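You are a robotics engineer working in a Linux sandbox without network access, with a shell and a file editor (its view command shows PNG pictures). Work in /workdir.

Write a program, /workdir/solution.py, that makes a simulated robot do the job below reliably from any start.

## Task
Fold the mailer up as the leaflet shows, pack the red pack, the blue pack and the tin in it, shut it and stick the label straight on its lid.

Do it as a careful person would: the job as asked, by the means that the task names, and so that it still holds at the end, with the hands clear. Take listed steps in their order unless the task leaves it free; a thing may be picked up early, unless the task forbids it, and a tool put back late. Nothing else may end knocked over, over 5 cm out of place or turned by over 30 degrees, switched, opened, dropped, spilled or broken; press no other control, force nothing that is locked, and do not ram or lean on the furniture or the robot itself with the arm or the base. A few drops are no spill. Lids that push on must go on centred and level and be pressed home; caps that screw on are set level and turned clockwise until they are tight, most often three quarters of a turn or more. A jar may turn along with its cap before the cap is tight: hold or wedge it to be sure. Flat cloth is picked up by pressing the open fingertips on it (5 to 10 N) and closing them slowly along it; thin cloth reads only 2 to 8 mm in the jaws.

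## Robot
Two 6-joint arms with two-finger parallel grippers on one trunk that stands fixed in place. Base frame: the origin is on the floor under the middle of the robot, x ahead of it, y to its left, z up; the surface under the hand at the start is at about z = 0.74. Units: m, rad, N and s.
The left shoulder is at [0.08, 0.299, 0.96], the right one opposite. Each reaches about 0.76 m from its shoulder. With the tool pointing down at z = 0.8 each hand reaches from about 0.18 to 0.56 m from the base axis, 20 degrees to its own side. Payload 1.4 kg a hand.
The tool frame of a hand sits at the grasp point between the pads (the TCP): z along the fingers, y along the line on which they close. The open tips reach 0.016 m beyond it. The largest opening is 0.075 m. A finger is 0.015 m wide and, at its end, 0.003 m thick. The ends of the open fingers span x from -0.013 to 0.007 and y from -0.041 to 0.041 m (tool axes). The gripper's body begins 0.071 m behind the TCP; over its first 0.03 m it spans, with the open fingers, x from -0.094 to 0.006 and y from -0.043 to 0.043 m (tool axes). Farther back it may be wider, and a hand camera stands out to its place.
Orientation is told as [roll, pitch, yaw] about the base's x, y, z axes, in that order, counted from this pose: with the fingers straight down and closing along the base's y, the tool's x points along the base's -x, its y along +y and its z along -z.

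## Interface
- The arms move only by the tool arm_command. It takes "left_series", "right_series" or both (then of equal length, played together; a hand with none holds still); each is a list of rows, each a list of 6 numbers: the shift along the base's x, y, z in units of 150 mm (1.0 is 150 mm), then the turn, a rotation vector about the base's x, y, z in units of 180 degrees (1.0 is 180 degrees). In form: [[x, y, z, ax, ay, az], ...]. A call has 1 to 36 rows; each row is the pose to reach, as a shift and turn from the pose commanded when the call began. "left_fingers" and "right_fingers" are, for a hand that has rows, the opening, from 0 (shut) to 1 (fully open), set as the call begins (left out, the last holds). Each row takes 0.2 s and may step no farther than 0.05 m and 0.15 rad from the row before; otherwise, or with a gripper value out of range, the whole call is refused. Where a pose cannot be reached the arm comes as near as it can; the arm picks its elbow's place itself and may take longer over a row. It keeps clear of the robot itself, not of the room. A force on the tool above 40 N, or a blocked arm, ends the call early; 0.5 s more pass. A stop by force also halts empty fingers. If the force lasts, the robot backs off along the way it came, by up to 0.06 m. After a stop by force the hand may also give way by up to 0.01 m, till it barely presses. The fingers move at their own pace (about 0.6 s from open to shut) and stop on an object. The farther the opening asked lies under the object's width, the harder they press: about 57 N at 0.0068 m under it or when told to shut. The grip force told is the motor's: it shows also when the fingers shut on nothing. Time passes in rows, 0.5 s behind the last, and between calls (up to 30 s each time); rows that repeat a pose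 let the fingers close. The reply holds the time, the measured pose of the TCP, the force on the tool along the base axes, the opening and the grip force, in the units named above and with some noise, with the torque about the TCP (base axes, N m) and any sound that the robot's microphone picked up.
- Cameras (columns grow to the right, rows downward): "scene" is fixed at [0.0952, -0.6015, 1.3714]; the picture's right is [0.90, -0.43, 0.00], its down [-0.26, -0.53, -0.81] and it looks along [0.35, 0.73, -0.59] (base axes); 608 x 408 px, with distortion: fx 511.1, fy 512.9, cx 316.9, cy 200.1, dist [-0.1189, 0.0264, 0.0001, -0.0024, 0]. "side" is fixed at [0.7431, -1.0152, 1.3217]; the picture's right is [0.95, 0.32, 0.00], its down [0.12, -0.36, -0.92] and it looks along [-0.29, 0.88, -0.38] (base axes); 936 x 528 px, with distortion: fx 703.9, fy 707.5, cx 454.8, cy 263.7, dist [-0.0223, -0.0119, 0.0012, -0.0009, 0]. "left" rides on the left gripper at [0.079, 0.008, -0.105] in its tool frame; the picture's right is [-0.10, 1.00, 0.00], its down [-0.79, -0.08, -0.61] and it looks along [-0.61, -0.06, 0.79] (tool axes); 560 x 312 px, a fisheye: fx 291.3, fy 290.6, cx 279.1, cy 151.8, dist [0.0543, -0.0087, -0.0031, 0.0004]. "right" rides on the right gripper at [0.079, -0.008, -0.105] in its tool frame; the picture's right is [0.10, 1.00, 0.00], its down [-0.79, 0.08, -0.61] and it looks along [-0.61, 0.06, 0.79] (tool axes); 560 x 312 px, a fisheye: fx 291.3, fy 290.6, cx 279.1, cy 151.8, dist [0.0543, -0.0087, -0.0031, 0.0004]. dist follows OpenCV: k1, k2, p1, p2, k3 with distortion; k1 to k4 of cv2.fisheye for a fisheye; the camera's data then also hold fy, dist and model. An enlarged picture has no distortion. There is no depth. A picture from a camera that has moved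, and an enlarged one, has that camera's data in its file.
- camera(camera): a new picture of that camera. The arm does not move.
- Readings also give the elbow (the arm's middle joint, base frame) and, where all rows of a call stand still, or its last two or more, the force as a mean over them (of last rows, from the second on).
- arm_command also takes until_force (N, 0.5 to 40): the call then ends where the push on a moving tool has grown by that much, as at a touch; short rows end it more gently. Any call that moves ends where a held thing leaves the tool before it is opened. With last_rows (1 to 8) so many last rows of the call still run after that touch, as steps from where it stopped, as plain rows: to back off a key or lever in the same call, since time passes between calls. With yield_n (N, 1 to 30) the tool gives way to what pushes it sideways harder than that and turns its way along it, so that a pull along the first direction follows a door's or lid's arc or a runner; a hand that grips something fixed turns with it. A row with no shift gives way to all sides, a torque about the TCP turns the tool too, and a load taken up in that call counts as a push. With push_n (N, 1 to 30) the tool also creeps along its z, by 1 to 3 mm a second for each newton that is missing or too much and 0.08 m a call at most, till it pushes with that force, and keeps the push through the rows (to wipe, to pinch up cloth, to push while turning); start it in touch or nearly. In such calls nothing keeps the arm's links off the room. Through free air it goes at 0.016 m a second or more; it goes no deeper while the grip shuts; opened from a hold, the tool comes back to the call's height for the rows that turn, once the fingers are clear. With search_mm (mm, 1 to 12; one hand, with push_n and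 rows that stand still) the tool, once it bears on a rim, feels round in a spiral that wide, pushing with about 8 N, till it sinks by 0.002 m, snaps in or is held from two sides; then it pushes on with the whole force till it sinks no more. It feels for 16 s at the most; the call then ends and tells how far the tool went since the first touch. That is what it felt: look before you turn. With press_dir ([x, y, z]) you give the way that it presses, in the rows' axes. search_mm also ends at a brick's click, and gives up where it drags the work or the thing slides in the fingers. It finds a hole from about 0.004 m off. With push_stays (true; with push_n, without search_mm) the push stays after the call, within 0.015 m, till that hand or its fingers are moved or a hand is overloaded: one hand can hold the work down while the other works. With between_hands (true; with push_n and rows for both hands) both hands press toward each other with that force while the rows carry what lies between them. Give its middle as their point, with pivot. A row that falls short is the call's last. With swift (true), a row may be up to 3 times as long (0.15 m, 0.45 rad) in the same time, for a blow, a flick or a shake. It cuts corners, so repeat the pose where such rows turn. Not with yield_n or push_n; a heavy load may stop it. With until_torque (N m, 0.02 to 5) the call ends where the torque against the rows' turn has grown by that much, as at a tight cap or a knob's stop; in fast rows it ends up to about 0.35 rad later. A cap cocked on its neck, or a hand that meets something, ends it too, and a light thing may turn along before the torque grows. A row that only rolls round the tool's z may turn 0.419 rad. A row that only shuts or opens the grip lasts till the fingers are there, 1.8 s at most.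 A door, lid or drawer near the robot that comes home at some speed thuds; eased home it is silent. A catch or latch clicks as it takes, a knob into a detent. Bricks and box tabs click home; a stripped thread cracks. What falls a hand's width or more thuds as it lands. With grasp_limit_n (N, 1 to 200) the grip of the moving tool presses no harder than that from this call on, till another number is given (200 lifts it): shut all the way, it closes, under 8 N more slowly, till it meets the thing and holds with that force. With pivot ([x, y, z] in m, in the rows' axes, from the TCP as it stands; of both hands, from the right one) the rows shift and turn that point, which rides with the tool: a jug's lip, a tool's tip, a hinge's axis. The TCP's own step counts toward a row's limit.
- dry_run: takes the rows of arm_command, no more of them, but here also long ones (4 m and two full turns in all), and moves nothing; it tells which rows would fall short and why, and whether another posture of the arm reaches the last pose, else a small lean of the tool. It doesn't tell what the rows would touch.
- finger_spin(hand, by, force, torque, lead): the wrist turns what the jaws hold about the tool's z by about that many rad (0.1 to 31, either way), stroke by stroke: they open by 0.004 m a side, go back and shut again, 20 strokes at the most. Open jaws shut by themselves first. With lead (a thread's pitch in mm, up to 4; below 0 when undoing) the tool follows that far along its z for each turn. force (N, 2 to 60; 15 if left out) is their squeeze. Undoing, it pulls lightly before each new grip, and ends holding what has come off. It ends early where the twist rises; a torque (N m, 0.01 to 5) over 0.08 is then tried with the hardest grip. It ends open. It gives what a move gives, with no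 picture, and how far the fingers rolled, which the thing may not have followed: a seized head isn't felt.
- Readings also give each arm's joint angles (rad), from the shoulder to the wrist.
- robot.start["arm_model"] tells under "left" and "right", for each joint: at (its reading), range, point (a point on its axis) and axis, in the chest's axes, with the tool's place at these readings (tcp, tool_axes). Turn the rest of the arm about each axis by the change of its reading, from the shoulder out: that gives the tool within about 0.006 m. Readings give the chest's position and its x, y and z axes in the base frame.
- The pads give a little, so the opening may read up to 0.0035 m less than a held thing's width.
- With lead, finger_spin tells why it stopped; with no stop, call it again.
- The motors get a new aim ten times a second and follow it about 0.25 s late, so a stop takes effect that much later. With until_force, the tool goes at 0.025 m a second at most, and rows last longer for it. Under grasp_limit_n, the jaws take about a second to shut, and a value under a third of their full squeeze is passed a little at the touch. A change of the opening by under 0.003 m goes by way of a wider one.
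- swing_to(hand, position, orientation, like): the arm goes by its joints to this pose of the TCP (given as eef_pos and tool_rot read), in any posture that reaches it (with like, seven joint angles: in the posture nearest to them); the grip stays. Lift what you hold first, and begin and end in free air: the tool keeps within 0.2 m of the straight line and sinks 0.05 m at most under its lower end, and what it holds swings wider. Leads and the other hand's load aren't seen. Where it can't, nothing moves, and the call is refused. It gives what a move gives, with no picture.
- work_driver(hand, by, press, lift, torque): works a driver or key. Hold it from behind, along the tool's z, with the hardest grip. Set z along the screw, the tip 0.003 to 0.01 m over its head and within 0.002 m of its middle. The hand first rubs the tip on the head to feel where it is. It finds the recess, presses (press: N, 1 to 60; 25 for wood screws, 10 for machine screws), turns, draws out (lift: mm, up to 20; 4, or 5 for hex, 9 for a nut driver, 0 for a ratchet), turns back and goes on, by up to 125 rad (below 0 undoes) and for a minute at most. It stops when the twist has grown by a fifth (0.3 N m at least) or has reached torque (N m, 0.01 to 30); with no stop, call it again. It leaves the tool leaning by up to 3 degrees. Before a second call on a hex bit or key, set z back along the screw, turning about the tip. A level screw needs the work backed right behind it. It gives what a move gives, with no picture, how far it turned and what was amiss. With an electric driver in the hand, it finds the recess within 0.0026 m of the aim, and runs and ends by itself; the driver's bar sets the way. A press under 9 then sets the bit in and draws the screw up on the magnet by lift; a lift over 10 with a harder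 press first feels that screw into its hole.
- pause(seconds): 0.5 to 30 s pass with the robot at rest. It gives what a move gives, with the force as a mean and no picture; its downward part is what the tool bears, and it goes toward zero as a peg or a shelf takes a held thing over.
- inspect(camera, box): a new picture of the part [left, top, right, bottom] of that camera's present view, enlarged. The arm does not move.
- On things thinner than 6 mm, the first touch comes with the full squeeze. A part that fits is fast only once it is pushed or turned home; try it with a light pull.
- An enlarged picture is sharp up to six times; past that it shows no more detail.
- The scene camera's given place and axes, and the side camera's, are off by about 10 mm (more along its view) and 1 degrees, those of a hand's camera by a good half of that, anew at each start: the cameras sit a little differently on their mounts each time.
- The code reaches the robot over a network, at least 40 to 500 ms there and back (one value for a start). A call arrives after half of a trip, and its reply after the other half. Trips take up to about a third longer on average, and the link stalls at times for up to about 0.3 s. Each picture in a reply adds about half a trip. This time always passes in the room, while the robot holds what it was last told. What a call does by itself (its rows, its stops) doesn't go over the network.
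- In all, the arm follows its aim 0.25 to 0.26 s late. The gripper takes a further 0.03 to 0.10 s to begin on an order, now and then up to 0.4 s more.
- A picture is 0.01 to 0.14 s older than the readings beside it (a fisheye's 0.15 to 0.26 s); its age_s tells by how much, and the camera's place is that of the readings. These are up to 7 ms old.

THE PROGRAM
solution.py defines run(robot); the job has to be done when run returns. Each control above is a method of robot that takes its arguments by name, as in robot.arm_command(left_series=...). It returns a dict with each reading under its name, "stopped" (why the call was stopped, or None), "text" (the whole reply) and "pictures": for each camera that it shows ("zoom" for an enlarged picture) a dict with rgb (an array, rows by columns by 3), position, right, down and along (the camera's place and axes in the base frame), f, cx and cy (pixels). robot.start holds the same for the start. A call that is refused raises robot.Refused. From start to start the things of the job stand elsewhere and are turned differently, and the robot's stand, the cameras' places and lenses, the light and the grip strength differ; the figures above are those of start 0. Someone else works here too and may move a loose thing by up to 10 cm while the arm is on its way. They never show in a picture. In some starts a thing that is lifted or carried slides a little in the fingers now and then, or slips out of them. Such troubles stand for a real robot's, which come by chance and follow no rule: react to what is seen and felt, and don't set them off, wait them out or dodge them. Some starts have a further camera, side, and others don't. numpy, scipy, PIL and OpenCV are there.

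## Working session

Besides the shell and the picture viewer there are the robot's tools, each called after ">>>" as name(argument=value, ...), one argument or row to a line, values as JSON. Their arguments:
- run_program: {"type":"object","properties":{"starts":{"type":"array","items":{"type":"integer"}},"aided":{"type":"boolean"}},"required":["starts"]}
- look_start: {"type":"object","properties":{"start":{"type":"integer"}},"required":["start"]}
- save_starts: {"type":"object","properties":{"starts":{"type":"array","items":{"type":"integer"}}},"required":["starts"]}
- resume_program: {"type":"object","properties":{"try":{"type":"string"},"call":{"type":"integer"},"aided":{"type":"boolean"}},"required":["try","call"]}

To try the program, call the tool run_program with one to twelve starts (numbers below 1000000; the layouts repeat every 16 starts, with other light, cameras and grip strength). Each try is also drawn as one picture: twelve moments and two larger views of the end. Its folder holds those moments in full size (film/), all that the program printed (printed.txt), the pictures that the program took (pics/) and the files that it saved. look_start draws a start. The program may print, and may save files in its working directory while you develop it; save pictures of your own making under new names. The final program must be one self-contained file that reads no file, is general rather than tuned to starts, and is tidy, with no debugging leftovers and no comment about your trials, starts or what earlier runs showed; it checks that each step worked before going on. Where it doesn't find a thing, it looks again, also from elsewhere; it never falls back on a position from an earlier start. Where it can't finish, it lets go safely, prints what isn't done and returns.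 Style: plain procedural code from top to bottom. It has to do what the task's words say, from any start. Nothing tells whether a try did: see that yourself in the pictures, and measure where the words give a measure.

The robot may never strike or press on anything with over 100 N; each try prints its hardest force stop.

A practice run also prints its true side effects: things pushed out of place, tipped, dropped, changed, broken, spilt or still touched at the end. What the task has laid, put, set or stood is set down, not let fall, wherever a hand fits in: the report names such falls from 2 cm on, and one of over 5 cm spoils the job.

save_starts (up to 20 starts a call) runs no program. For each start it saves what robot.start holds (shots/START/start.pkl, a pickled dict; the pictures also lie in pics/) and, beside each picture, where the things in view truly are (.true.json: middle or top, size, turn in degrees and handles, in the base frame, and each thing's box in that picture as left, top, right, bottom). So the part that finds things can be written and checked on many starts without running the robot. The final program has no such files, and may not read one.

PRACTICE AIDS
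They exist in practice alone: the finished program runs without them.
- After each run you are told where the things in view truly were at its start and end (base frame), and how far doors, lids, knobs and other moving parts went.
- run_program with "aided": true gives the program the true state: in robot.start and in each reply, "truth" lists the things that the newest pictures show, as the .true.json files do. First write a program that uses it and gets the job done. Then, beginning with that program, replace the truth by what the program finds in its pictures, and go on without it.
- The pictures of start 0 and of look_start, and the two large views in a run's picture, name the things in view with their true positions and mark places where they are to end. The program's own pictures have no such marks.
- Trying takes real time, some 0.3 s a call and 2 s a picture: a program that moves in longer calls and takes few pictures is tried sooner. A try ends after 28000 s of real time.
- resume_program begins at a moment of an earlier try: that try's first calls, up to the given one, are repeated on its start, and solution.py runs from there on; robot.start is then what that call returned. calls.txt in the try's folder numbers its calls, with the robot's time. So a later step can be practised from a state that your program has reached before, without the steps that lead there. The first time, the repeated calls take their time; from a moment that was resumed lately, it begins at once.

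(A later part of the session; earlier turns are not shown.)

>>> run_program(
  starts=[18,31,36,21,33,40],
  aided=true,
)

```text
start 18: the program ran to its end; ended at 983 s after 482 calls; force stops 0; side effects: none; picture: runs/089_start18/film.png
truly, at the start (base frame, m): mailer middle [0.295, 0.063, 0.741], turned -97.0 degrees; red pack middle [0.272, 0.331, 0.751], turned -143.0 degrees; mailer inside top [0.299, 0.062, 0.743], turned -97.0 degrees; blue pack middle [0.404, 0.329, 0.751], turned -86.0 degrees; tin middle [0.514, 0.273, 0.75], turned -173.0 degrees; label middle [0.527, -0.326, 0.815], turned -129.0 degrees; mailer right outer wall middle [0.279, -0.061, 0.741], turned to -0.0 degrees (shut 90.0, open 0.0); mailer right wall top middle [0.275, -0.093, 0.741], turned to 0.0 degrees (shut 90.0, open 0.0); mailer right inner wall middle [0.271, -0.125, 0.741], turned to 0.0 degrees (shut 90.0, open 0.0); mailer right front ear middle [0.197, -0.043, 0.741], turned to -0.0 degrees (shut 90.0, open 0.0); mailer right back ear middle [0.364, -0.064, 0.741], turned to 0.0 degrees (shut 90.0, open 0.0); mailer left inner wall middle [0.319, 0.25, 0.741], turned to 0.0 degrees (shut 90.0, open 0.0); mailer left wall top middle [0.315, 0.219, 0.741], turned to 0.0 degrees (shut 90.0, open 0.0); mailer front wall middle [0.211, 0.074, 0.741], turned to 0.0 degrees (shut 90.0, open 0.0); mailer back wall middle [0.38, 0.052, 0.741], turned to -0.0 degrees (shut 90.0, open 0.0); mailer left outer wall middle [0.311, 0.187, 0.741], turned to -0.0 degrees (shut 90.0, open 0.0)
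truly, at the end (base frame, m): mailer middle [0.403, -0.023, 0.741], turned -77.0 degrees; red pack middle [0.403, 0.022, 0.754], turned -168.0 degrees; mailer inside top [0.407, -0.023, 0.743], turned -77.0 degrees; blue pack middle [0.408, -0.021, 0.754], turned -168.0 degrees; tin middle [0.417, -0.067, 0.753], turned 111.0 degrees; label middle [0.407, -0.041, 0.799], turned -80.0 degrees; mailer left wall top middle [0.382, 0.067, 0.8], turned to 85.2 degrees (shut 90.0, open 0.0); mailer left outer wall middle [0.382, 0.07, 0.771], turned to 89.5 degrees (shut 90.0, open 0.0); mailer left lid wing middle [0.385, 0.058, 0.776], turned to 93.4 degrees (shut 90.0, open 0.0); mailer left front ear middle [0.35, 0.059, 0.77], turned to 89.5 degrees (shut 90.0, open 0.0); mailer left inner wall middle [0.383, 0.063, 0.772], turned to 94.1 degrees (shut 90.0, open 0.0); mailer left back ear middle [0.412, 0.074, 0.769], turned to 89.5 degrees (shut 90.0, open 0.0); mailer lid middle [0.403, -0.023, 0.797], turned to 91.1 degrees (shut 90.0, open 0.0); mailer tuck flap middle [0.351, -0.036, 0.769], turned to 88.4 degrees (shut 90.0, open 0.0); mailer front wall middle [0.347, -0.036, 0.77], turned to 87.0 degrees (shut 90.0, open 0.0); mailer back wall middle [0.458, -0.011, 0.771], turned to 91.3 degrees (shut 90.0, open 0.0)
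truly, parts that move: mailer right outer wall turns from 90 (shut) to 0 (open) degrees: -0 at the start, -0 to 90.5 on the way, 89.5 at the end; mailer right wall top turns from 90 (shut) to 0 (open) degrees: 0 at the start, -0.2 to 97.6 on the way, 83.7 at the end; mailer right inner wall turns from 90 (shut) to 0 (open) degrees: 0 at the start, 0 to 110.5 on the way, 95.6 at the end; mailer right front ear turns from 90 (shut) to 0 (open) degrees: -0 at the start, -14.4 to 161.2 on the way, 89.5 at the end; mailer right back ear turns from 90 (shut) to 0 (open) degrees: 0 at the start, -16.2 to 150.1 on the way, 89.5 at the end; mailer left inner wall turns from 90 (shut) to 0 (open) degrees: 0 at the start, 0 to 109.6 on the way, 94.1 at the end; mailer left wall top turns from 90 (shut) to 0 (open) degrees: 0 at the start, -1.1 to 98 on the way, 85.2 at the end; mailer front wall turns from 90 (shut) to 0 (open) degrees: 0 at the start, 0 to 142.7 on the way, 87 at the end
                                                                                                                                                                                                                                                                                                                                                                                                                                                                                                                                                                                                                                                                                                                                                                                                                                                                                                                                                                                                                                                                                                                                                                                                                                                                                                                                                                                                                                                              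                                                                                                                                                                                                                                                                                                                                                                                                                                                                                                                                                                                                                                                                                                                                                                                                                                                                                                                                                                                                                                                                                                                                    .

start 31: the program ran to its end; ended at 1025 s after 507 calls; force stops 0; side effects: none; picture: runs/089_start31/film.png
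truly, at the start (base frame, m): mailer middle [0.476, 0.121, 0.741], turned 154.0 degrees; red pack middle [0.379, 0.353, 0.751], turned -146.0 degrees; mailer inside top [0.474, 0.118, 0.743], turned 154.0 degrees; blue pack middle [0.593, 0.334, 0.751], turned -27.0 degrees; tin middle [0.283, 0.35, 0.75], turned 170.0 degrees; label middle [0.347, -0.381, 0.815], turned -52.0 degrees; mailer right lid wing middle [0.306, 0.014, 0.741], turned to 0.0 degrees (shut 90.0, open 0.0); mailer tuck flap middle [0.367, -0.103, 0.741], turned to -0.0 degrees (shut 90.0, open 0.0); mailer lid middle [0.402, -0.031, 0.741], turned to -0.0 degrees (shut 90.0, open 0.0); mailer right back ear middle [0.333, 0.097, 0.741], turned to 0.0 degrees (shut 90.0, open 0.0); mailer right inner wall middle [0.305, 0.204, 0.741], turned to 0.0 degrees (shut 90.0, open 0.0); mailer right front ear middle [0.407, 0.248, 0.741], turned to -0.0 degrees (shut 90.0, open 0.0); mailer right wall top middle [0.334, 0.19, 0.741], turned to 0.0 degrees (shut 90.0, open 0.0); mailer right outer wall middle [0.363, 0.176, 0.741], turned to -0.0 degrees (shut 90.0, open 0.0); mailer back wall middle [0.438, 0.044, 0.741], turned to -0.0 degrees (shut 90.0, open 0.0); mailer left lid wing middle [0.497, -0.078, 0.741], turned to 0.0 degrees (shut 90.0, open 0.0)
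truly, at the end (base frame, m): mailer middle [0.392, 0.025, 0.741], turned -75.0 degrees; red pack middle [0.389, 0.07, 0.754], turned -166.0 degrees; mailer inside top [0.396, 0.026, 0.743], turned -75.0 degrees; blue pack middle [0.401, 0.028, 0.754], turned 14.0 degrees; tin middle [0.407, -0.018, 0.753], turned 3.0 degrees; label middle [0.4, 0.009, 0.799], turned -75.0 degrees; mailer left wall top middle [0.369, 0.115, 0.8], turned to 84.0 degrees (shut 90.0, open 0.0); mailer left outer wall middle [0.368, 0.118, 0.771], turned to 89.5 degrees (shut 90.0, open 0.0); mailer left lid wing middle [0.371, 0.106, 0.776], turned to 92.1 degrees (shut 90.0, open 0.0); mailer left inner wall middle [0.37, 0.111, 0.772], turned to 95.3 degrees (shut 90.0, open 0.0); mailer left front ear middle [0.338, 0.107, 0.77], turned to 89.5 degrees (shut 90.0, open 0.0); mailer left back ear middle [0.399, 0.122, 0.769], turned to 89.5 degrees (shut 90.0, open 0.0); label feeder middle [0.378, -0.357, 0.777], turned -52.0 degrees; mailer lid middle [0.393, 0.025, 0.797], turned to 91.1 degrees (shut 90.0, open 0.0); mailer front wall middle [0.337, 0.011, 0.77], turned to 89.0 degrees (shut 90.0, open 0.0); mailer tuck flap middle [0.34, 0.011, 0.769], turned to 88.5 degrees (shut 90.0, open 0.0)
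truly, parts that move: mailer right lid wing turns from 90 (shut) to 0 (open) degrees: 0 at the start, 0 to 164.1 on the way, 93.6 at the end; mailer tuck flap turns from 90 (shut) to 0 (open) degrees: -0 at the start, -2.6 to 133.1 on the way, 88.5 at the end; mailer lid turns from 90 (shut) to 0 (open) degrees: -0 at the start, -0 to 91.1 on the way, 91.1 at the end; mailer right back ear turns from 90 (shut) to 0 (open) degrees: 0 at the start, -22.4 to 151.1 on the way, 89.5 at the end; mailer right inner wall turns from 90 (shut) to 0 (open) degrees: 0 at the start, 0 to 110 on the way, 94.4 at the end; mailer right front ear turns from 90 (shut) to 0 (open) degrees: -0 at the start, -14.3 to 159.5 on the way, 89.5 at the end; mailer right wall top turns from 90 (shut) to 0 (open) degrees: 0 at the start, -0.1 to 97.9 on the way, 84.9 at the end; mailer right outer wall turns from 90 (shut) to 0 (open) degrees: -0 at the start, -0 to 90.5 on the way, 89.5 at the end
                                                                                                                                                                                                                                                                                                                                                                                                                                                                                                                                                                                                                                                                                                                                                                                                                                                                                                                                                                                                                                                                                                                                                                                                                                                                                                                                                                                                                                                                     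                                                                                                                                                                                                                                                                                                                                                                                                                                                                                                                                                                                                                                                                                                                                                                                                                                                                                                                                                                                                                                                                                                                             .

start 36: the program ran to its end; ended at 1118 s after 594 calls; force stops 0; side effects: none; picture: runs/089_start36/film.png
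truly, at the start (base frame, m): mailer middle [0.403, 0.15, 0.741], turned -118.0 degrees; red pack middle [0.366, 0.456, 0.751], turned -153.0 degrees; mailer inside top [0.406, 0.148, 0.743], turned -118.0 degrees; blue pack middle [0.493, 0.415, 0.751], turned 163.0 degrees; tin middle [0.589, 0.315, 0.75], turned 180.0 degrees; label middle [0.586, -0.267, 0.815], turned -81.0 degrees; mailer right inner wall middle [0.313, -0.017, 0.741], turned to 0.0 degrees (shut 90.0, open 0.0); mailer right wall top middle [0.328, 0.011, 0.741], turned to 0.0 degrees (shut 90.0, open 0.0); mailer right outer wall middle [0.344, 0.04, 0.741], turned to -0.0 degrees (shut 90.0, open 0.0); mailer right front ear middle [0.273, 0.086, 0.741], turned to -0.0 degrees (shut 90.0, open 0.0); mailer right back ear middle [0.422, 0.007, 0.741], turned to 0.0 degrees (shut 90.0, open 0.0); mailer front wall middle [0.328, 0.19, 0.741], turned to 0.0 degrees (shut 90.0, open 0.0); mailer left front ear middle [0.384, 0.293, 0.741], turned to -0.0 degrees (shut 90.0, open 0.0); mailer right lid wing middle [0.503, -0.024, 0.741], turned to 0.0 degrees (shut 90.0, open 0.0); mailer back wall middle [0.478, 0.109, 0.741], turned to -0.0 degrees (shut 90.0, open 0.0); mailer left outer wall middle [0.462, 0.26, 0.741], turned to -0.0 degrees (shut 90.0, open 0.0)
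truly, at the end (base frame, m): mailer middle [0.388, 0.074, 0.741], turned -87.0 degrees; red pack middle [0.366, 0.456, 0.751], turned -153.0 degrees; mailer inside top [0.392, 0.075, 0.743], turned -87.0 degrees; blue pack middle [0.493, 0.415, 0.751], turned 163.0 degrees; tin middle [0.589, 0.315, 0.75], turned 180.0 degrees; label middle [0.586, -0.267, 0.815], turned -81.0 degrees; mailer right lid wing middle [0.457, -0.028, 0.854], turned to 0.5 degrees (shut 90.0, open 0.0); mailer left lid wing middle [0.446, 0.183, 0.854], turned to 0.0 degrees (shut 90.0, open 0.0); mailer tuck flap middle [0.448, 0.077, 0.934], turned to -0.2 degrees (shut 90.0, open 0.0); mailer right inner wall middle [0.393, -0.03, 0.803], turned to 71.7 degrees (shut 90.0, open 0.0); mailer right wall top middle [0.394, -0.057, 0.791], turned to 38.9 degrees (shut 90.0, open 0.0); mailer right back ear middle [0.429, -0.017, 0.773], turned to 89.0 degrees (shut 90.0, open 0.0); mailer lid middle [0.452, 0.078, 0.854], turned to 12.3 degrees (shut 90.0, open 0.0); mailer left front ear middle [0.32, 0.188, 0.769], turned to -1.8 degrees (shut 90.0, open 0.0); mailer right outer wall middle [0.393, -0.039, 0.765], turned to 52.0 degrees (shut 90.0, open 0.0); mailer right front ear middle [0.356, -0.02, 0.773], turned to 88.8 degrees (shut 90.0, open 0.0)
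truly, parts that move: mailer right inner wall turns from 90 (shut) to 0 (open) degrees: 0 at the start, 0 to 119.4 on the way, 71.7 at the end; mailer right wall top turns from 90 (shut) to 0 (open) degrees: 0 at the start, -0.2 to 73.1 on the way, 38.9 at the end; mailer right outer wall turns from 90 (shut) to 0 (open) degrees: -0 at the start, -0.1 to 90.5 on the way, 52 at the end; mailer right front ear turns from 90 (shut) to 0 (open) degrees: -0 at the start, -15.1 to 158.5 on the way, 88.8 at the end; mailer right back ear turns from 90 (shut) to 0 (open) degrees: 0 at the start, -15.6 to 165.8 on the way, 89 at the end; mailer front wall turns from 90 (shut) to 0 (open) degrees: 0 at the start, 0 to 142.6 on the way, 81.5 at the end; mailer left front ear turns from 90 (shut) to 0 (open) degrees: -0 at the start, -2.5 to 44.2 on the way, -1.8 at the end; mailer right lid wing turns from 90 (shut) to 0 (open) degrees: 0 at the start, 0 to 1.5 on the way, 0.5 at the end
                                                                                                                                                                                                                                                                                                                                                                                                                                                                                                                                                                                                                                                                                                                                                                                                                                                                                                                                                                                                                                                                                                                                                                                                                                                                                                                                                                                                                                                              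                                                                                                                                                                                                                                                                                                                                                                                                                                                                                                                                                                                                                                                                                                                                                                                                                                                                                                                                                                                                                                                                                                                                    .

start 21: the program ran to its end; ended at 1021 s after 572 calls; force stops 0; side effects: none; picture: runs/089_start21/film.png
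truly, at the start (base frame, m): mailer middle [0.368, -0.039, 0.741], turned -106.0 degrees; red pack middle [0.257, 0.352, 0.751], turned 55.0 degrees; mailer inside top [0.372, -0.04, 0.743], turned -106.0 degrees; blue pack middle [0.402, 0.251, 0.751], turned -140.0 degrees; tin middle [0.583, 0.176, 0.75], turned -11.0 degrees; label middle [0.437, -0.316, 0.815], turned -112.0 degrees; mailer right outer wall middle [0.334, -0.159, 0.741], turned to -0.0 degrees (shut 90.0, open 0.0); mailer front wall middle [0.286, -0.016, 0.741], turned to 0.0 degrees (shut 90.0, open 0.0); mailer right front ear middle [0.255, -0.129, 0.741], turned to -0.0 degrees (shut 90.0, open 0.0); mailer right wall top middle [0.325, -0.19, 0.741], turned to 0.0 degrees (shut 90.0, open 0.0); mailer back wall middle [0.451, -0.063, 0.741], turned to -0.0 degrees (shut 90.0, open 0.0); mailer right back ear middle [0.417, -0.175, 0.741], turned to 0.0 degrees (shut 90.0, open 0.0); mailer right inner wall middle [0.316, -0.221, 0.741], turned to 0.0 degrees (shut 90.0, open 0.0); mailer left front ear middle [0.32, 0.097, 0.741], turned to -0.0 degrees (shut 90.0, open 0.0); mailer left outer wall middle [0.403, 0.081, 0.741], turned to -0.0 degrees (shut 90.0, open 0.0); mailer right lid wing middle [0.503, -0.188, 0.741], turned to 0.0 degrees (shut 90.0, open 0.0)
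truly, at the end (base frame, m): mailer middle [0.431, 0.055, 0.741], turned -71.0 degrees; red pack middle [0.257, 0.352, 0.751], turned 55.0 degrees; mailer inside top [0.435, 0.057, 0.743], turned -71.0 degrees; blue pack middle [0.527, 0.36, 0.751], turned -179.0 degrees; tin middle [0.618, 0.364, 0.75], turned -11.0 degrees; label middle [0.437, -0.316, 0.815], turned -112.0 degrees; mailer left lid wing middle [0.454, 0.175, 0.855], turned to 0.0 degrees (shut 90.0, open 0.0); mailer right lid wing middle [0.523, -0.025, 0.855], turned to 1.3 degrees (shut 90.0, open 0.0); mailer right wall top middle [0.461, -0.032, 0.8], turned to 84.9 degrees (shut 90.0, open 0.0); mailer left wall top middle [0.401, 0.143, 0.8], turned to 84.6 degrees (shut 90.0, open 0.0); mailer tuck flap middle [0.491, 0.076, 0.935], turned to -0.0 degrees (shut 90.0, open 0.0); mailer right front ear middle [0.431, -0.042, 0.769], turned to 89.5 degrees (shut 90.0, open 0.0); mailer right outer wall middle [0.462, -0.035, 0.771], turned to 89.5 degrees (shut 90.0, open 0.0); mailer left outer wall middle [0.4, 0.146, 0.771], turned to 89.5 degrees (shut 90.0, open 0.0); mailer right inner wall middle [0.46, -0.029, 0.772], turned to 94.4 degrees (shut 90.0, open 0.0); mailer left inner wall middle [0.402, 0.139, 0.772], turned to 94.7 degrees (shut 90.0, open 0.0)
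truly, parts that move: mailer right outer wall turns from 90 (shut) to 0 (open) degrees: -0 at the start, -0.1 to 90.5 on the way, 89.5 at the end; mailer front wall turns from 90 (shut) to 0 (open) degrees: 0 at the start, 0 to 141.9 on the way, 90.4 at the end; mailer right front ear turns from 90 (shut) to 0 (open) degrees: -0 at the start, -12 to 160.3 on the way, 89.5 at the end; mailer right wall top turns from 90 (shut) to 0 (open) degrees: 0 at the start, -0.2 to 97.9 on the way, 84.9 at the end; mailer back wall turns from 90 (shut) to 0 (open) degrees: -0 at the start, -0.1 to 145.6 on the way, 87.4 at the end; mailer right back ear turns from 90 (shut) to 0 (open) degrees: 0 at the start, -22.8 to 152.8 on the way, 89.5 at the end; mailer right inner wall turns from 90 (shut) to 0 (open) degrees: 0 at the start, 0 to 110.9 on the way, 94.4 at the end; mailer left front ear turns from 90 (shut) to 0 (open) degrees: -0 at the start, -13.2 to 164 on the way, 89.5 at the end
                                                                                                                                                                                                                                                                                                                                                                                                                                                                                                                                                                                                                                                                                                                                                                                                                                                                                                                                                                                                                                                                                                                                                                                                                                                                                                                                                                                                                                                          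                                                                                                                                                                                                                                                                                                                                                                                                                                                                                                                                                                                                                                                                                                                                                                                                                                                                                                                                                                                                                                                                                                                                        .

start 33: the program ran to its end; ended at 1120 s after 529 calls; force stops 0; side effects: none; picture: runs/089_start33/film.png
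truly, at the start (base frame, m): mailer middle [0.291, -0.079, 0.741], turned -107.0 degrees; red pack middle [0.423, 0.197, 0.751], turned 165.0 degrees; mailer inside top [0.294, -0.08, 0.743], turned -107.0 degrees; blue pack middle [0.357, 0.346, 0.751], turned 80.0 degrees; tin middle [0.229, 0.23, 0.75], turned -37.0 degrees; label middle [0.417, -0.337, 0.815], turned -81.0 degrees; mailer back wall middle [0.372, -0.105, 0.741], turned to -0.0 degrees (shut 90.0, open 0.0); mailer right back ear middle [0.336, -0.216, 0.741], turned to 0.0 degrees (shut 90.0, open 0.0); mailer right outer wall middle [0.253, -0.198, 0.741], turned to -0.0 degrees (shut 90.0, open 0.0); mailer left inner wall middle [0.347, 0.101, 0.741], turned to 0.0 degrees (shut 90.0, open 0.0); mailer front wall middle [0.209, -0.054, 0.741], turned to 0.0 degrees (shut 90.0, open 0.0); mailer lid middle [0.452, -0.13, 0.741], turned to -0.0 degrees (shut 90.0, open 0.0); mailer right wall top middle [0.244, -0.229, 0.741], turned to 0.0 degrees (shut 90.0, open 0.0); mailer left back ear middle [0.406, 0.008, 0.741], turned to 0.0 degrees (shut 90.0, open 0.0); mailer left wall top middle [0.338, 0.071, 0.741], turned to 0.0 degrees (shut 90.0, open 0.0); mailer left outer wall middle [0.328, 0.04, 0.741], turned to -0.0 degrees (shut 90.0, open 0.0)
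truly, at the end (base frame, m): mailer middle [0.394, 0.031, 0.741], turned -83.0 degrees; red pack middle [0.396, 0.085, 0.754], turned -175.0 degrees; mailer inside top [0.398, 0.031, 0.743], turned -83.0 degrees; blue pack middle [0.401, 0.034, 0.754], turned 6.0 degrees; tin middle [0.229, 0.23, 0.75], turned -37.0 degrees; label middle [0.417, -0.337, 0.815], turned -81.0 degrees; mailer right lid wing middle [0.463, -0.067, 0.855], turned to 0.8 degrees (shut 90.0, open 0.0); mailer right wall top middle [0.406, -0.061, 0.8], turned to 82.4 degrees (shut 90.0, open 0.0); mailer tuck flap middle [0.444, 0.037, 0.934], turned to -0.4 degrees (shut 90.0, open 0.0); mailer right back ear middle [0.439, -0.057, 0.771], turned to 89.5 degrees (shut 90.0, open 0.0); mailer right outer wall middle [0.406, -0.064, 0.771], turned to 89.5 degrees (shut 90.0, open 0.0); mailer left lid wing middle [0.436, 0.143, 0.855], turned to 0.0 degrees (shut 90.0, open 0.0); mailer right inner wall middle [0.405, -0.057, 0.772], turned to 96.9 degrees (shut 90.0, open 0.0); mailer lid middle [0.45, 0.038, 0.854], turned to 8.0 degrees (shut 90.0, open 0.0); mailer right front ear middle [0.375, -0.065, 0.769], turned to 89.5 degrees (shut 90.0, open 0.0); mailer back wall middle [0.452, 0.038, 0.771], turned to 86.4 degrees (shut 90.0, open 0.0)
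truly, parts that move: mailer back wall turns from 90 (shut) to 0 (open) degrees: -0 at the start, -0.1 to 144.8 on the way, 86.4 at the end; mailer right back ear turns from 90 (shut) to 0 (open) degrees: 0 at the start, -20.7 to 169.9 on the way, 89.5 at the end; mailer right outer wall turns from 90 (shut) to 0 (open) degrees: -0 at the start, -0 to 90.6 on the way, 89.5 at the end; mailer left inner wall turns from 90 (shut) to 0 (open) degrees: 0 at the start, -0.3 to 110.9 on the way, 95.9 at the end; mailer front wall turns from 90 (shut) to 0 (open) degrees: 0 at the start, -0.6 to 141.7 on the way, 90.1 at the end; mailer lid turns from 90 (shut) to 0 (open) degrees: -0 at the start, -1.8 to 24.9 on the way, 8 at the end; mailer right wall top turns from 90 (shut) to 0 (open) degrees: 0 at the start, -0.1 to 97.5 on the way, 82.4 at the end; mailer left back ear turns from 90 (shut) to 0 (open) degrees: 0 at the start, -16 to 157.1 on the way, 89.5 at the end
                                                                                                                                                                                                                                                                                                                                                                                                                                                                                                                                                                                                                                                                                                                                                                                                                                                                                                                                                                                                                                                                                                                                                                                                                                                                                                                                                                                                                                                                        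                                                                                                                                                                                                                                                                                                                                                                                                                                                                                                                                                                                                                                                                                                                                                                                                                                                                                                                                                                                                                                                                                                                          .

start 40: the program ran to its end; ended at 884 s after 492 calls; force stops 0; side effects: none; picture: runs/089_start40/film.png
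truly, at the start (base frame, m): mailer middle [0.491, -0.023, 0.741], turned 50.0 degrees; red pack middle [0.407, 0.306, 0.751], turned 70.0 degrees; mailer inside top [0.488, -0.021, 0.743], turned 50.0 degrees; blue pack middle [0.498, 0.305, 0.751], turned -70.0 degrees; tin middle [0.6, 0.319, 0.75], turned -130.0 degrees; label middle [0.577, -0.296, 0.815], turned -59.0 degrees; mailer left lid wing middle [0.293, 0.004, 0.741], turned to 0.0 degrees (shut 90.0, open 0.0); mailer left back ear middle [0.352, -0.06, 0.741], turned to 0.0 degrees (shut 90.0, open 0.0); mailer tuck flap middle [0.299, 0.136, 0.741], turned to -0.0 degrees (shut 90.0, open 0.0); mailer right lid wing middle [0.427, 0.167, 0.741], turned to 0.0 degrees (shut 90.0, open 0.0); mailer left inner wall middle [0.371, -0.169, 0.741], turned to 0.0 degrees (shut 90.0, open 0.0); mailer left wall top middle [0.391, -0.145, 0.741], turned to 0.0 degrees (shut 90.0, open 0.0); mailer lid middle [0.361, 0.085, 0.741], turned to -0.0 degrees (shut 90.0, open 0.0); mailer left outer wall middle [0.412, -0.12, 0.741], turned to -0.0 degrees (shut 90.0, open 0.0); mailer back wall middle [0.425, 0.031, 0.741], turned to -0.0 degrees (shut 90.0, open 0.0); mailer right back ear middle [0.501, 0.121, 0.741], turned to 0.0 degrees (shut 90.0, open 0.0)
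truly, at the end (base frame, m): mailer middle [0.4, -0.026, 0.741], turned -78.0 degrees; red pack middle [0.4, 0.019, 0.754], turned 11.0 degrees; mailer inside top [0.403, -0.025, 0.743], turned -78.0 degrees; blue pack middle [0.41, -0.023, 0.754], turned 11.0 degrees; tin middle [0.413, -0.069, 0.753], turned 157.0 degrees; label middle [0.398, -0.04, 0.799], turned -79.0 degrees; mailer left wall top middle [0.38, 0.065, 0.8], turned to 83.2 degrees (shut 90.0, open 0.0); mailer left outer wall middle [0.38, 0.068, 0.771], turned to 89.6 degrees (shut 90.0, open 0.0); mailer left lid wing middle [0.382, 0.056, 0.776], turned to 92.2 degrees (shut 90.0, open 0.0); mailer left inner wall middle [0.381, 0.061, 0.772], turned to 96.0 degrees (shut 90.0, open 0.0); mailer left front ear middle [0.349, 0.058, 0.77], turned to 89.5 degrees (shut 90.0, open 0.0); mailer left back ear middle [0.411, 0.071, 0.769], turned to 89.5 degrees (shut 90.0, open 0.0); mailer lid middle [0.4, -0.026, 0.797], turned to 91.1 degrees (shut 90.0, open 0.0); mailer front wall middle [0.344, -0.038, 0.77], turned to 89.0 degrees (shut 90.0, open 0.0); mailer tuck flap middle [0.347, -0.037, 0.769], turned to 88.5 degrees (shut 90.0, open 0.0); mailer back wall middle [0.454, -0.015, 0.771], turned to 91.3 degrees (shut 90.0, open 0.0)
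truly, parts that move: mailer left lid wing turns from 90 (shut) to 0 (open) degrees: 0 at the start, 0 to 161.9 on the way, 92.2 at the end; mailer left back ear turns from 90 (shut) to 0 (open) degrees: 0 at the start, -20.6 to 161.3 on the way, 89.5 at the end; mailer tuck flap turns from 90 (shut) to 0 (open) degrees: -0 at the start, -0.2 to 127.8 on the way, 88.5 at the end; mailer right lid wing turns from 90 (shut) to 0 (open) degrees: 0 at the start, 0 to 165.7 on the way, 93.7 at the end; mailer left inner wall turns from 90 (shut) to 0 (open) degrees: 0 at the start, -0.1 to 110.3 on the way, 96 at the end; mailer left wall top turns from 90 (shut) to 0 (open) degrees: 0 at the start, -0.9 to 98 on the way, 83.2 at the end; mailer lid turns from 90 (shut) to 0 (open) degrees: -0 at the start, -3.6 to 91.1 on the way, 91.1 at the end; mailer left outer wall turns from 90 (shut) to 0 (open) degrees: -0 at the start, -2.9 to 90.4 on the way, 89.6 at the end
                                                                                                                                                                                                                                                                                                                                                                                                                                                                                                                                                                                                                                                                                                                                                                                                                                                                                                                                                                                                                                                                                                                                                                                                                                                                                                                                                                                                                                                                           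                                                                                                                                                                                                                                                                                                                                                                                                                                                                                                                                                                                                                                                                                                                                                                                                                                                                                                                                                                                                                                                                                                                       .
```

```bash
cd /workdir && ls -la --time-style=full-iso tmp/live | cut -c40-; cat tmp/top.txt; grep -h "Trouble\|Not done\|The mailer is\|askew\|FILLER" runs/089*/printed.txt | cut -c1-150
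```

```text
4 09:37:38.962711416 +0000 .
4 09:04:42.746797388 +0000 ..
4 08:58:34.738813915 +0000 13864089_start36.done
4 08:58:34.798813912 +0000 13872089_start33.done
4 08:58:34.998813903 +0000 13876089_start18.done
4 08:58:35.550813878 +0000 13886089_start21.done
4 08:58:56.218812950 +0000 13896089_start31.done
4 08:58:58.426812851 +0000 13905089_start40.done
top - 09:04:42 up 18:58,  0 users,  load average: 0.47, 0.45, 0.28
Tasks: 104 total, 2 running, 102 sleep, 0 d-sleep, 0 stopped, 0 zombie
%Cpu(s): 53.7 us,  0.0 sy,  0.0 ni, 46.3 id,  0.0 wa,  0.0 hi,  0.0 si,  0.0 st 
MiB Mem :   3984.7 total,   2076.7 free,   1652.1 used,    487.1 buff/cache     
MiB Swap:      0.0 total,      0.0 free,      0.0 used.   2332.6 avail Mem 

  PID USER      PR  NI    VIRT    RES    SHR S  %CPU  %MEM     TIME+ COMMAND
13886 agent     20   0  729036 301240  61988 R 103.5   7.4   0:28.34 python3.13
13914 agent     20   0    8484   5656   3396 R   4.9   0.1   0:00.01 top
    1 root      10 -10   76064  20440   9916 S   0.0   0.5   3:02.29 process_a+
    2 root      20   0       0      0      0 S   0.0   0.0   0:00.01 kthreadd
    3 root      20   0       0      0      0 S   0.0   0.0   0:00.00 pool_work+
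    4 root       0 -20       0      0      0 I   0.0   0.0   0:00.00 kworker/R+
    5 root       0 -20       0      0      0 I   0.0   0.0   0:00.00 kworker/R+
    6 root       0 -20       0      0      0 I   0.0   0.0   0:00.00 kworker/R+
Trouble: the red pack could not be picked up
The mailer is folded, packed, shut and labelled.
Trouble: the red pack could not be picked up
Trouble: the red pack could not be picked up
Trouble: the red pack could not be picked up
Trouble: the red pack could not be picked up
Not done: pack the wares, fold the left wing, fold the right wing, shut the lid, stick the label on, press the label down
Trouble: the left hand missed the card
The mailer is folded, packed, shut and labelled.
Trouble: the tin could not be picked up
Trouble: the tin could not be picked up
Trouble: the tin could not be picked up
Trouble: the tin could not be picked up
Not done: pack the wares, fold the left wing, fold the right wing, shut the lid, stick the label on, press the label down
Trouble: the right wall did not lock
Trouble: the right wall did not lock
Trouble: the right wall did not lock
Trouble: the right wall did not lock
Not done: lock the right side, lock the left side, pack the wares, fold the left wing, fold the right wing, shut the lid, stick the label on, press th
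The mailer is folded, packed, shut and labelled.
```

```bash
cd /workdir && for s in 21 33 18; do echo == $s; sed -n '/MARK close_side_left/,$p' runs/089_start$s/printed.txt | grep -v "^ *$" | sed 's/  */ /g' | cut -c1-250 | awk '/Trouble/{n++} n<1' | tail -n 22; done; grep -h edge runs/089*/printed.txt | grep -v wedge
```

```text
== 21
 [call 278] {'left hand out of reach, approached as far as the arm can': "row 2 (row 2: the arm would meet the robot's body; short by 0.006 m and 0.017 rad)"}
 [call 279] {'left hand out of reach, approached as far as the arm can': "row 1 (row 1: the arm would meet the robot's body; short by 0.013 m and 0.035 rad)"}
 roomiest pack left -14
 seen red pack [-1.2 -1.1 0.1]
 [call 289] {'left hand out of reach, approached as far as the arm can': "row 2 (row 2: the arm would meet the robot's body; short by 0.006 m and 0.0 rad)"}
 [call 290] {'left hand out of reach, approached as far as the arm can': "row 1 (row 1: the arm would meet the robot's body; short by 0.011 m and 0.035 rad)"}
 roomiest pack left -15
 seen red pack [-1.5 -0.9 0.3]
 [call 300] {'left hand out of reach, approached as far as the arm can': "row 2 (row 2: the arm would meet the robot's body; short by 0.006 m and 0.0 rad)"}
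 [call 301] {'left hand out of reach, approached as far as the arm can': "row 1 (row 1: the arm would meet the robot's body; short by 0.012 m and 0.035 rad)"}
 roomiest pack left -15
 seen red pack [-1.4 -0.8 0.2]
 [call 311] {'left hand out of reach, approached as far as the arm can': "row 2 (row 2: the arm would meet the robot's body; short by 0.006 m and 0.0 rad)"}
 [call 312] {'left hand out of reach, approached as far as the arm can': "row 1 (row 1: the arm would meet the robot's body; short by 0.012 m and 0.035 rad)"}
 roomiest pack left -15
 seen red pack [-1.7 -0.8 0.3]
 [call 322] {'left hand out of reach, approached as far as the arm can': "row 2 (row 2: the arm would meet the robot's body; short by 0.006 m and 0.0 rad)"}
 [call 323] {'left hand out of reach, approached as far as the arm can': "row 1 (row 1: the arm would meet the robot's body; short by 0.012 m and 0.035 rad)"}
 roomiest pack left -15
 seen red pack [-1.9 -1.1 0.2]
 [call 333] {'left hand out of reach, approached as far as the arm can': "row 2 (row 2: the arm would meet the robot's body; short by 0.006 m and 0.0 rad)"}
 [call 334] {'left hand out of reach, approached as far as the arm can': "row 1 (row 1: the arm would meet the robot's body; short by 0.012 m and 0.035 rad)"}
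== 33
 seen red pack [-0.5 1.2 -0.2]
 aside red pack [0.52 0.35]
 set down 41.6 l at [166.6 308.4 8.2] aim [169. 307. 9.] F [0. 0. 0.] box d(3 4 0.6) z741 tilt 0 {}
 seen red pack [-0.1 -0.1 0.5]
 set down 41.5 l at [ 0.6 47.2 15.9] aim [ 2. 46. 16.] F [1. 0. 1.] box d(3 4 0.6) z741 tilt 0 {}
 packed [('red pack', array([ 6., 50., 13.]), 0, 0), ('blue pack', array([154., 220., 10.]), -5, 0), ('tin', array([-141., 218., 9.]), -43, 0)]
 seen blue pack [ 0.7 -0.7 -0.2]
 set down 41.7 l at [ 1.2 -3. 13.8] aim [ 2. -1. 12.] F [0. 0. 1.] box d(3 4 0.8) z741 tilt 0 {}
 packed [('red pack', array([ 6., 53., 13.]), -1, 0), ('blue pack', array([ 5., 2., 13.]), 0, 0), ('tin', array([-141., 218., 9.]), -43, 0)]
 roomiest pack left 1
 roomiest pack left 1
 seen tin [0.6 4. 1. ]
 roomiest pack left -1
 seen tin [0.6 4. 1. ]
 roomiest pack left -1
 seen tin [0.6 4. 1. ]
 roomiest pack left -1
 seen tin [0.6 4. 1. ]
 roomiest pack left -1
 seen tin [0.6 4. 1. ]
 roomiest pack left -1
 seen tin [0.6 4. 1. ]
== 18
MARK close_side_left call 238 t=505.5 real=811
 seen red pack [ 0.7 -0.8 0.4]
 roomiest pack left -31
 seen red pack [-31.1 0.4 3. ]
 roomiest pack left 0
 seen red pack [ 4.8 -0.5 0.4]
 roomiest pack left -34
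 seen red pack [-21.3 4.4 54. ]
 seen red pack [ 1.5 -1.8 0. ]
 roomiest pack left -32
 seen red pack [ 9.8 6.9 -0.5]
edge 0.17500000000000002 foot 0.6600000000000006
edge 0.20000000000000004 foot 0.6900000000000006
edge 0.24500000000000008 foot 0.7550000000000006
edge 0.18000000000000002 foot 0.6100000000000005
edge 0.29500000000000015 foot 0.8250000000000006
edge 0.18000000000000002 foot 0.7750000000000006
```

```bash
cd /workdir && sed -n '/MARK find_wares/,$p' runs/089_start36/printed.txt | grep -v "^ *$" | sed "s/  */ /g; s/z74. tilt .//; s/'//g; s/front ear /fe/g; s/back ear /be/g" | cut -c1-170 | awk '/MARK raise_wall_front/{m=1} /Trouble/{n++} n<1 && (m || /OBS|plan|over|pressed/)' | head -48
```

```text
OBS 72 round err [0.6 0.6 0.1] 0.98 
OBS 86 round err [1. 0.4 0.1] 0.98 
OBS 100 round err [1.2 0.2 0. ] 0.98 
 plan back plan left -2 [39 10 2] [39 10 2] [39 10 2] [40 10 -6]
 over r at [ 27.2 -109.4 40.1] aim [ 32. -122. 22.] F [ 1. -0. 8.] box d(-30 10 3.9) z754 tilt 10 {back: 138}
 pressed l at [-27.2 45.6 42. ] aim [-25. 45. 42.] F [1. 1. 8.]r at [ 30.2 -115.5 30.4] aim [ 32. -122. 22.] F [1. 1. 7.] box d(-25 6 2.1)  {back: 145, lid: 32, beL: -21,
OBS 143 back carry err [1.2 2. 0.4] 0.98 backEL=-4/nan back=91/83 backER=-2/-2
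 plan front plan left 18 [40 10 -6] [38 10 12] [38 10 12] [38 10 6]
 over r at [ -23.3 -119. 31. ] aim [ -32. -122. 22.] F [-1. 1. 5.] box d(-0 8 2.0)  {front: 143}
OBS 180 front carry err [ 1.5 1.9 -0. ] 0.97 backEL=-8/nan back=90/80 backER=-9/-2 frontEL=-3/-2 front=82/81 frontER=-5/-3
MARK raise_wall_front call 180 t=347.6 real=440
 plan side hold left 8 [37 10 9] [38 10 6]
 pinch take 2.2
OBS 189 take err [ 6.5 4.3 -2.1] 0.98 backEL=-8/-2 back=90/80 backER=-9/nan frontEL=-0/-2 front=88/91 frontER=-4/nan
 ear r at [ 43.8 -65.5 18.6] aim [ 40. -62. 20.] F [-2. -1. 2.] box d(-18 1 2.3)  {front: 91, back: 75, lid: 14, feL: -2, feR: -2, beR: 166}
 ear r at [-39.7 -64.7 17.9] aim [-38. -62. 20.] F [ 1. -1. 2.] box d(-17 1 2.8)  {front: 91, back: 74, feL: -2, top L: 1, feR: 158, beR: 93}
OBS 201 nudge err [ 5.5 4.2 -1.7] 0.99 backEL=1/-2 back=96/86 backER=92/nan frontEL=2/-2 front=89/91 frontER=92/nan
 ear seen beR 0.37 0.13
 ear seen feR 0.35 0.14
MARK earsR call 201 t=400.1 real=538
 before wedge r at [ -8.9 -206.4 4.7] aim [ -10. -200. 8.] F [-2. -4. 0.] box d(-17 10 2.5)  {outer R: 7, top R: 4, inner R: 4}
 wedged r at [ -11.2 -114.6 96.7] aim [ -10. -120. 93.] F [-0. -1. -1.] box d(-17 9 2.5)  {outer R: 74, top R: 7, inner R: 6}
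 roll r at [-11.1 -86.8 55.2] aim [-10. -93. 53.] F [-1. -2. 4.] box d(-17 9 2.5)  {outer R: 90, top R: 65, inner R: 12, back: 82}
 roll r at [ 3.3 -80.8 48.8] aim [-10. -86. 40.] F [-1. -2. 4.] box d(-13 10 4.6)  {back: 80, outer R: 90, top R: 73, inner R: 34}
 roll r at [ 1.3 -77.5 30. ] aim [-10. -86. 19.] F [-1. 1. 3.] box d(-13 9 4.6)  {back: 81, outer R: 88, top R: 71, inner R: 72}
 righted 8.9 51.9 box d(-15 7 3.4)  {back: 82, top R: 69, inner R: 111}
 [call 211] {stopped: stopped in row 1 (right hand): the held thing left the tool; the commanded pose is now the measured one}
 [call 212] {stopped: stopped in row 4 (right hand): the held thing left the tool; the commanded pose is now the measured one}
 pinched 9.2 8.2 r at [-16.9 -97. 3.9] aim [-10. -92. 14.] F [ 0. -0. 11.] box d(-16 2 1.7)  {back: 82, top R: 69, inner R: 111}
 righted 8.9 20.6 box d(-15 -1 1.0)  {back: 82, top R: 68, inner R: 112}
 pinched 8.9 20.7 r at [-11.9 -97.1 29.1] aim [-10. -92. 14.] F [-2. -3. 22.] box d(-15 -1 1.0)  {back: 82, top R: 68, inner R: 112}
 righted 9.2 7.6 box d(-14 -1 0.4)  {back: 82, top R: 68, inner R: 112}
 [call 221] {stopped: stopped in row 3 (right hand): the held thing left the tool; the commanded pose is now the measured one}
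 pinched 9.6 8.8 r at [ -15.9 -100.8 7.1] aim [-10. -92. 14.] F [ 0. -1. 10.] box d(-15 -4 0.4)  {back: 83, top R: 69, inner R: 111}
 righted 8.5 22.7 box d(-12 -4 0.7)  {back: 82, top R: 61, inner R: 118}
 pinched 8.5 22.5 r at [-10.9 -99.9 29.4] aim [-10. -92. 14.] F [-1. -2. 22.] box d(-12 -4 0.7)  {back: 82, top R: 61, inner R: 118}
 [call 229] {stopped: stopped in row 5 (right hand): the held thing left the tool; the commanded pose is now the measured one}
 righted 17.0 7.2 box d(-11 -4 0.7)  {back: 82, top R: 59, inner R: 111}
 righted 9.2 8.6 box d(-11 -3 1.0)  {back: 82, top R: 61, inner R: 119}
 [call 233] {stopped: stopped in row 4 (right hand): the held thing left the tool; the commanded pose is now the measured one}
 pinched 8.9 16.8 r at [ -10.7 -100.5 15.5] aim [-10. -92. 14.] F [-0. -2. 19.] box d(-11 -4 1.0)  {back: 82, top R: 64, inner R: 116}
 righted 8.5 45.2 box d(-12 -5 0.4)  {back: 82, top R: 62, inner R: 118}
 pinched 8.5 44.7 r at [ -13.2 -101.6 23.5] aim [-10. -92. 14.] F [-1. -4. 25.] box d(-12 -5 0.7)  {back: 82, top R: 62, inner R: 118}
 [call 241] {stopped: stopped in row 5 (right hand): the held thing left the tool; the commanded pose is now the measured one}
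 [call 242] {stopped: stopped in row 1 (right hand): the held thing left the tool; the commanded pose is now the measured one}
 righted 10.0 0.9 box d(-11 -5 0.7)  {back: 82, top R: 64, inner R: 116}
 [call 244] {stopped: stopped in row 3 (right hand): the held thing left the tool; the commanded pose is now the measured one}
 pinched 9.2 8.6 r at [ -14.1 -102.2 3.6] aim [-10. -92. 14.] F [ 0. -2. 12.] box d(-11 -5 0.7)  {back: 82, top R: 67, inner R: 113}
```

```bash
cd /workdir && for d in runs/085* runs/088* runs/089*; do echo -n "${d:5} "; grep -m1 " over " $d/printed.txt | sed -E "s/.*box d(\([^)]*\)) z[0-9]* (tilt [0-9]*).*back.: ([0-9]*).*/\1 \2 b\3/" | tr '\n' ' '; grep -m1 " pressed " $d/printed.txt | sed -E "s/ +/ /g; s/ pressed (. at \[[^]]*\]) aim [^F]*(F \[[^]]*\]).*box d(\([^)]*\)).*/\1 \2/" | tr '\n' ' ';  grep -m1 " pressed " $d/printed.txt | grep -o "'\(back\|lid\)': [-0-9]*" | tr '\n' ' '; grep -m1 "^gauge" $d/printed.txt | tr -s ' \n' ' '; grep -m1 "back carry" $d/printed.txt | grep -o " back=[0-9/]*" | tr '\n' ' '; grep -m1 "OBS.*take" $d/printed.txt | grep -o " back=[0-9/]*"| tr '\n' ' '; grep -m1 "OBS.*nudge" $d/printed.txt | grep -o " back=[0-9/]*" | tr '\n' ' '; grep -c "righted" $d/printed.txt; done; ./brief 089 | grep -i "label\|on lid\|reach\|pressed l" | grep -v "^gauge\|pack could\|tin could" | sed 's/out of reach[^;]*;/OOR;/g' | cut -c1-420
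```

```text
085_start17 (-12 -2 -6.0) tilt 3 b141 r at [-30.7 -46.9 44. ] F [-0. -2. 11.] 'back': 145 'lid': 17 gauge [-6.93 -4.68 -1.24]  back=87/86  back=81/78  back=88/86 4
085_start22 (-24 5 2.0) tilt 7 b140 l at [-24.8 45.4 44.2] F [ 1. 2. 11.] 'back': 146 'lid': 14 gauge [4.44 1.76 0.68]  back=85/84  back=78/78  back=88/86 10
085_start29 (-10 -5 3.0) tilt 10 b139 l at [-25.4 44.8 49.4] F [ 1. 2. 13.] 'back': 145 'lid': 6 gauge [-7.13 -2.56 -0.04]  back=84/85  back=79/78  back=87/85 4
088_start19 (-22 10 4.0) tilt 10 b139 l at [-24.6 43.6 45.5] F [-1. 1. 12.] 'back': 146 'lid': 15 gauge [ 4.29 -2.31 -0.81]  back=83/82  back=79/78  back=87/86 2
088_start25 (-26 -9 -4.0) tilt 8 b140 r at [-26.8 -46.5 45. ] F [-0. -1. 10.] 'back': 145 'lid': 16 gauge [-6.85 -3.98 1.08]  back=87/84  back=81/79  back=90/86 3
088_start27 (-22 2 4.0) tilt 7 b140 l at [-25.8 46.8 44.6] F [ 0. 0. 10.] 'back': 145 'lid': 10 gauge [-4.78 4.22 -0.56]  back=82/80  back=77/77  back=87/85 3
089_start18 (-15 12 5.0) tilt 6 b140 l at [-25.1 45.8 43.9] F [ 0. 1. 12.] 'back': 145 'lid': 11 gauge [-10.04 -3.67 -0.98]  back=84/83  back=78/78  back=87/86 2
089_start21 (-18 -5 -2.0) tilt 8 b139 r at [-25.4 -46.4 42.8] F [ 1. -2. 12.] 'back': 146 'lid': 14 gauge [-3.41 -8.4 -1.02]  back=84/84  back=78/79  back=87/86 2
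089_start31 (-29 -8 -4.0) tilt 6 b140 r at [-24.2 -44.9 42.7] F [-0. -1. 10.] 'back': 146 'lid': 18 gauge [-4.38 8.42 -0.09]  back=88/84  back=83/79  back=91/87 2
089_start33 (-12 -3 -5.0) tilt 3 b141 r at [-30.5 -46.9 41.3] F [-1. 0. 9.] 'back': 145 'lid': 25 gauge [-5.98 -5. -1.02]  back=94/87  back=86/79  back=94/87 2
089_start36 (-30 10 3.9) tilt 10 b138 l at [-27.2 45.6 42. ] F [1. 1. 8.] 'back': 145 'lid': 32 gauge [13.52 1.36 -0.59]  back=91/83  back=90/80  back=96/86 56
089_start40 (-13 6 3.0) tilt 7 b140 l at [-25.4 44. 44.3] F [ 1. 1. 10.] 'back': 145 'lid': 9 gauge [11.92 5.94 1.1 ]  back=84/83  back=80/79  back=87/85 2
 seen red [0.7 -0.8 0.4]; roomiest left -31; seen red [-31.1 0.4 3 ]; roomiest left 0; seen red [4.8 -0.5 0.4]; roomiest left -34; seen red [-21.3 4.4 54 ]; seen red [1.5 -1.8 0 ]; roomiest left -32; seen red [9.8 6.9 -0.5];Trouble:the red could not be picked up; at call 267 l at [96.3 236.7 197.7] aim [97 236 198] F [-3 -0 -0] r at [-115.6 -344.6 216.5] aim [-110 -345 218] F [0 0 0];o276[1 1 0.1] 0.98; roomiest left
 pressed l at [-49.5 -9.4 57 ] aim [-55 -9 59] F [-0 1 7] box d(9 -0 0.0) {front:87 lid:91 tuck:88 wing L:93  wing R:90 back:-269};o447[0.8 1.7 0.3] 0.98;<shut_lid 447 897s>
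 label contrast 107.822945; seen label [3.5 0.7 1 ]; roomiest label right -2;<stick_label 471 952s>
o476[1.6 1 0.1] 0.81; on lid [-0.7 -8.03 0 ] 60.98802;<press_label 482 982s>
The mailer is foldeded shut and labelled.; tight:back first l/tin=8 front pry r/pedestal=2 l/pedestal=-40 pack l/room=0 label r/room=0 label r/feeder=-7;09:39;
 roomiest left -2; roomiest left -2; seen red [-0.7 -1 0.6]; [call 278] {left hand OOR; short by 0.006 m and ; [call 279] {left hand OOR; short by 0.013 m and ; roomiest left -14; seen red [-1.2 -1.1 0.1]; [call 289] {left hand OOR; short by 0.006 m and ; [call 290] {left hand OOR; short by 0.011 m and ; roomiest left -15; seen red [-1.5 -0.9 0.3]; [call 300] {left hand OOR; short by 0.006 m and ; [call 301] {left ha
Not done:pack the wares fold the left wing fold the right wing shut the lid stick the label on press the label down; tight:aside l/pedestal=-20 front pry l/partner=2 l/pedestal=-30;09:39;
 seen red [0.4 -0.4 1.5]; seen blue [-1.1 -1.4 -0.6]; seen blue [0.4 -0.8 0.1]; seen tin [0.1 -2.1 0.1];o372[0.7 1 -0.9] 0.96; reach tin 72.5; reach red 86.7;o381[0.6 0.4 -0.7] 0.95; reach tin 73.7; reach red 83.0;o390[0.6 0.3 -0.7] 0.95;<pack_all 390 777s>
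 [call 457] LEFT; [call 459] LEFT; pressed l at [-50.2 -11.9 57.1] aim [-55 -9 59] F [-1 2 10] box d(-18 3 2.3) {front:89 lid:91 tuck:88 wing L:92  wing R:94 back:-269};o475[0.8 0.5 -0.7] 0.98;<shut_lid 475 945s>
 label contrast 99.0535; seen label [-3.2 1.9 -0.9]; roomiest label right -2;<stick_label 496 994s>
o501[1.1 -0.2 -0.7] 0.81; on lid [0.97 -4.36 3 ] 57.94499;<press_label 507 1024s>
The mailer is foldeded shut and labelled.; tight:front pry l/partner=-0 gather l/partner=-0 label r/feeder=-4;09:39;
Not done:pack the wares fold the left wing fold the right wing shut the lid stick the label on press the label down; tight:front pry l/partner=-3 l/pedestal=-1 pack l/room=0;09:39;
Not done:lock the right side lock the left side the wares fold the left wing fold the right wing shut the lid stick the label on press the l; tight:back first l/room=0 front pry r/room=1 side roll r/partner=-4;09:39;
 seen red [4 -2.4 -0.2]; seen blue [2.4 2.1 -1.9]; seen tin [1.3 -0.9 -1.1];o344[2.2 2.4 -0.6] 0.96; reach tin 81.6;o353[2.3 1.6 -0.8] 0.97; reach red 86.6;o362[2.4 2.1 -0.8] 0.97; reach tin 73.3; reach red 81.9;o371[2.1 2 -0.5] 0.97;<pack_all 371 664s>
 pressed l at [-49.1 -9 56.5] aim [-55 -8 58] F [1 1 8] box d(8 -6 -1.0) {front:89 lid:91 tuck:88 wing L:92  wing R:94 back:-269};o457[1.9 2.2 -0.4] 0.98;<shut_lid 457 812s>
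 label contrast 92.762886; seen label [-1.2 -1.4 -0.1]; roomiest label right -3;<stick_label 481 857s>
o486[1.6 1.1 -0.5] 0.81; on lid [-6.51 -1.61 1 ] 54.036198;<press_label 492 884s>
The mailer is foldeded shut and labelled.; tight:round r/feeder=-19 gather l/partner=-19 label r/feeder=-5 stick r/room=0;09:39;
```

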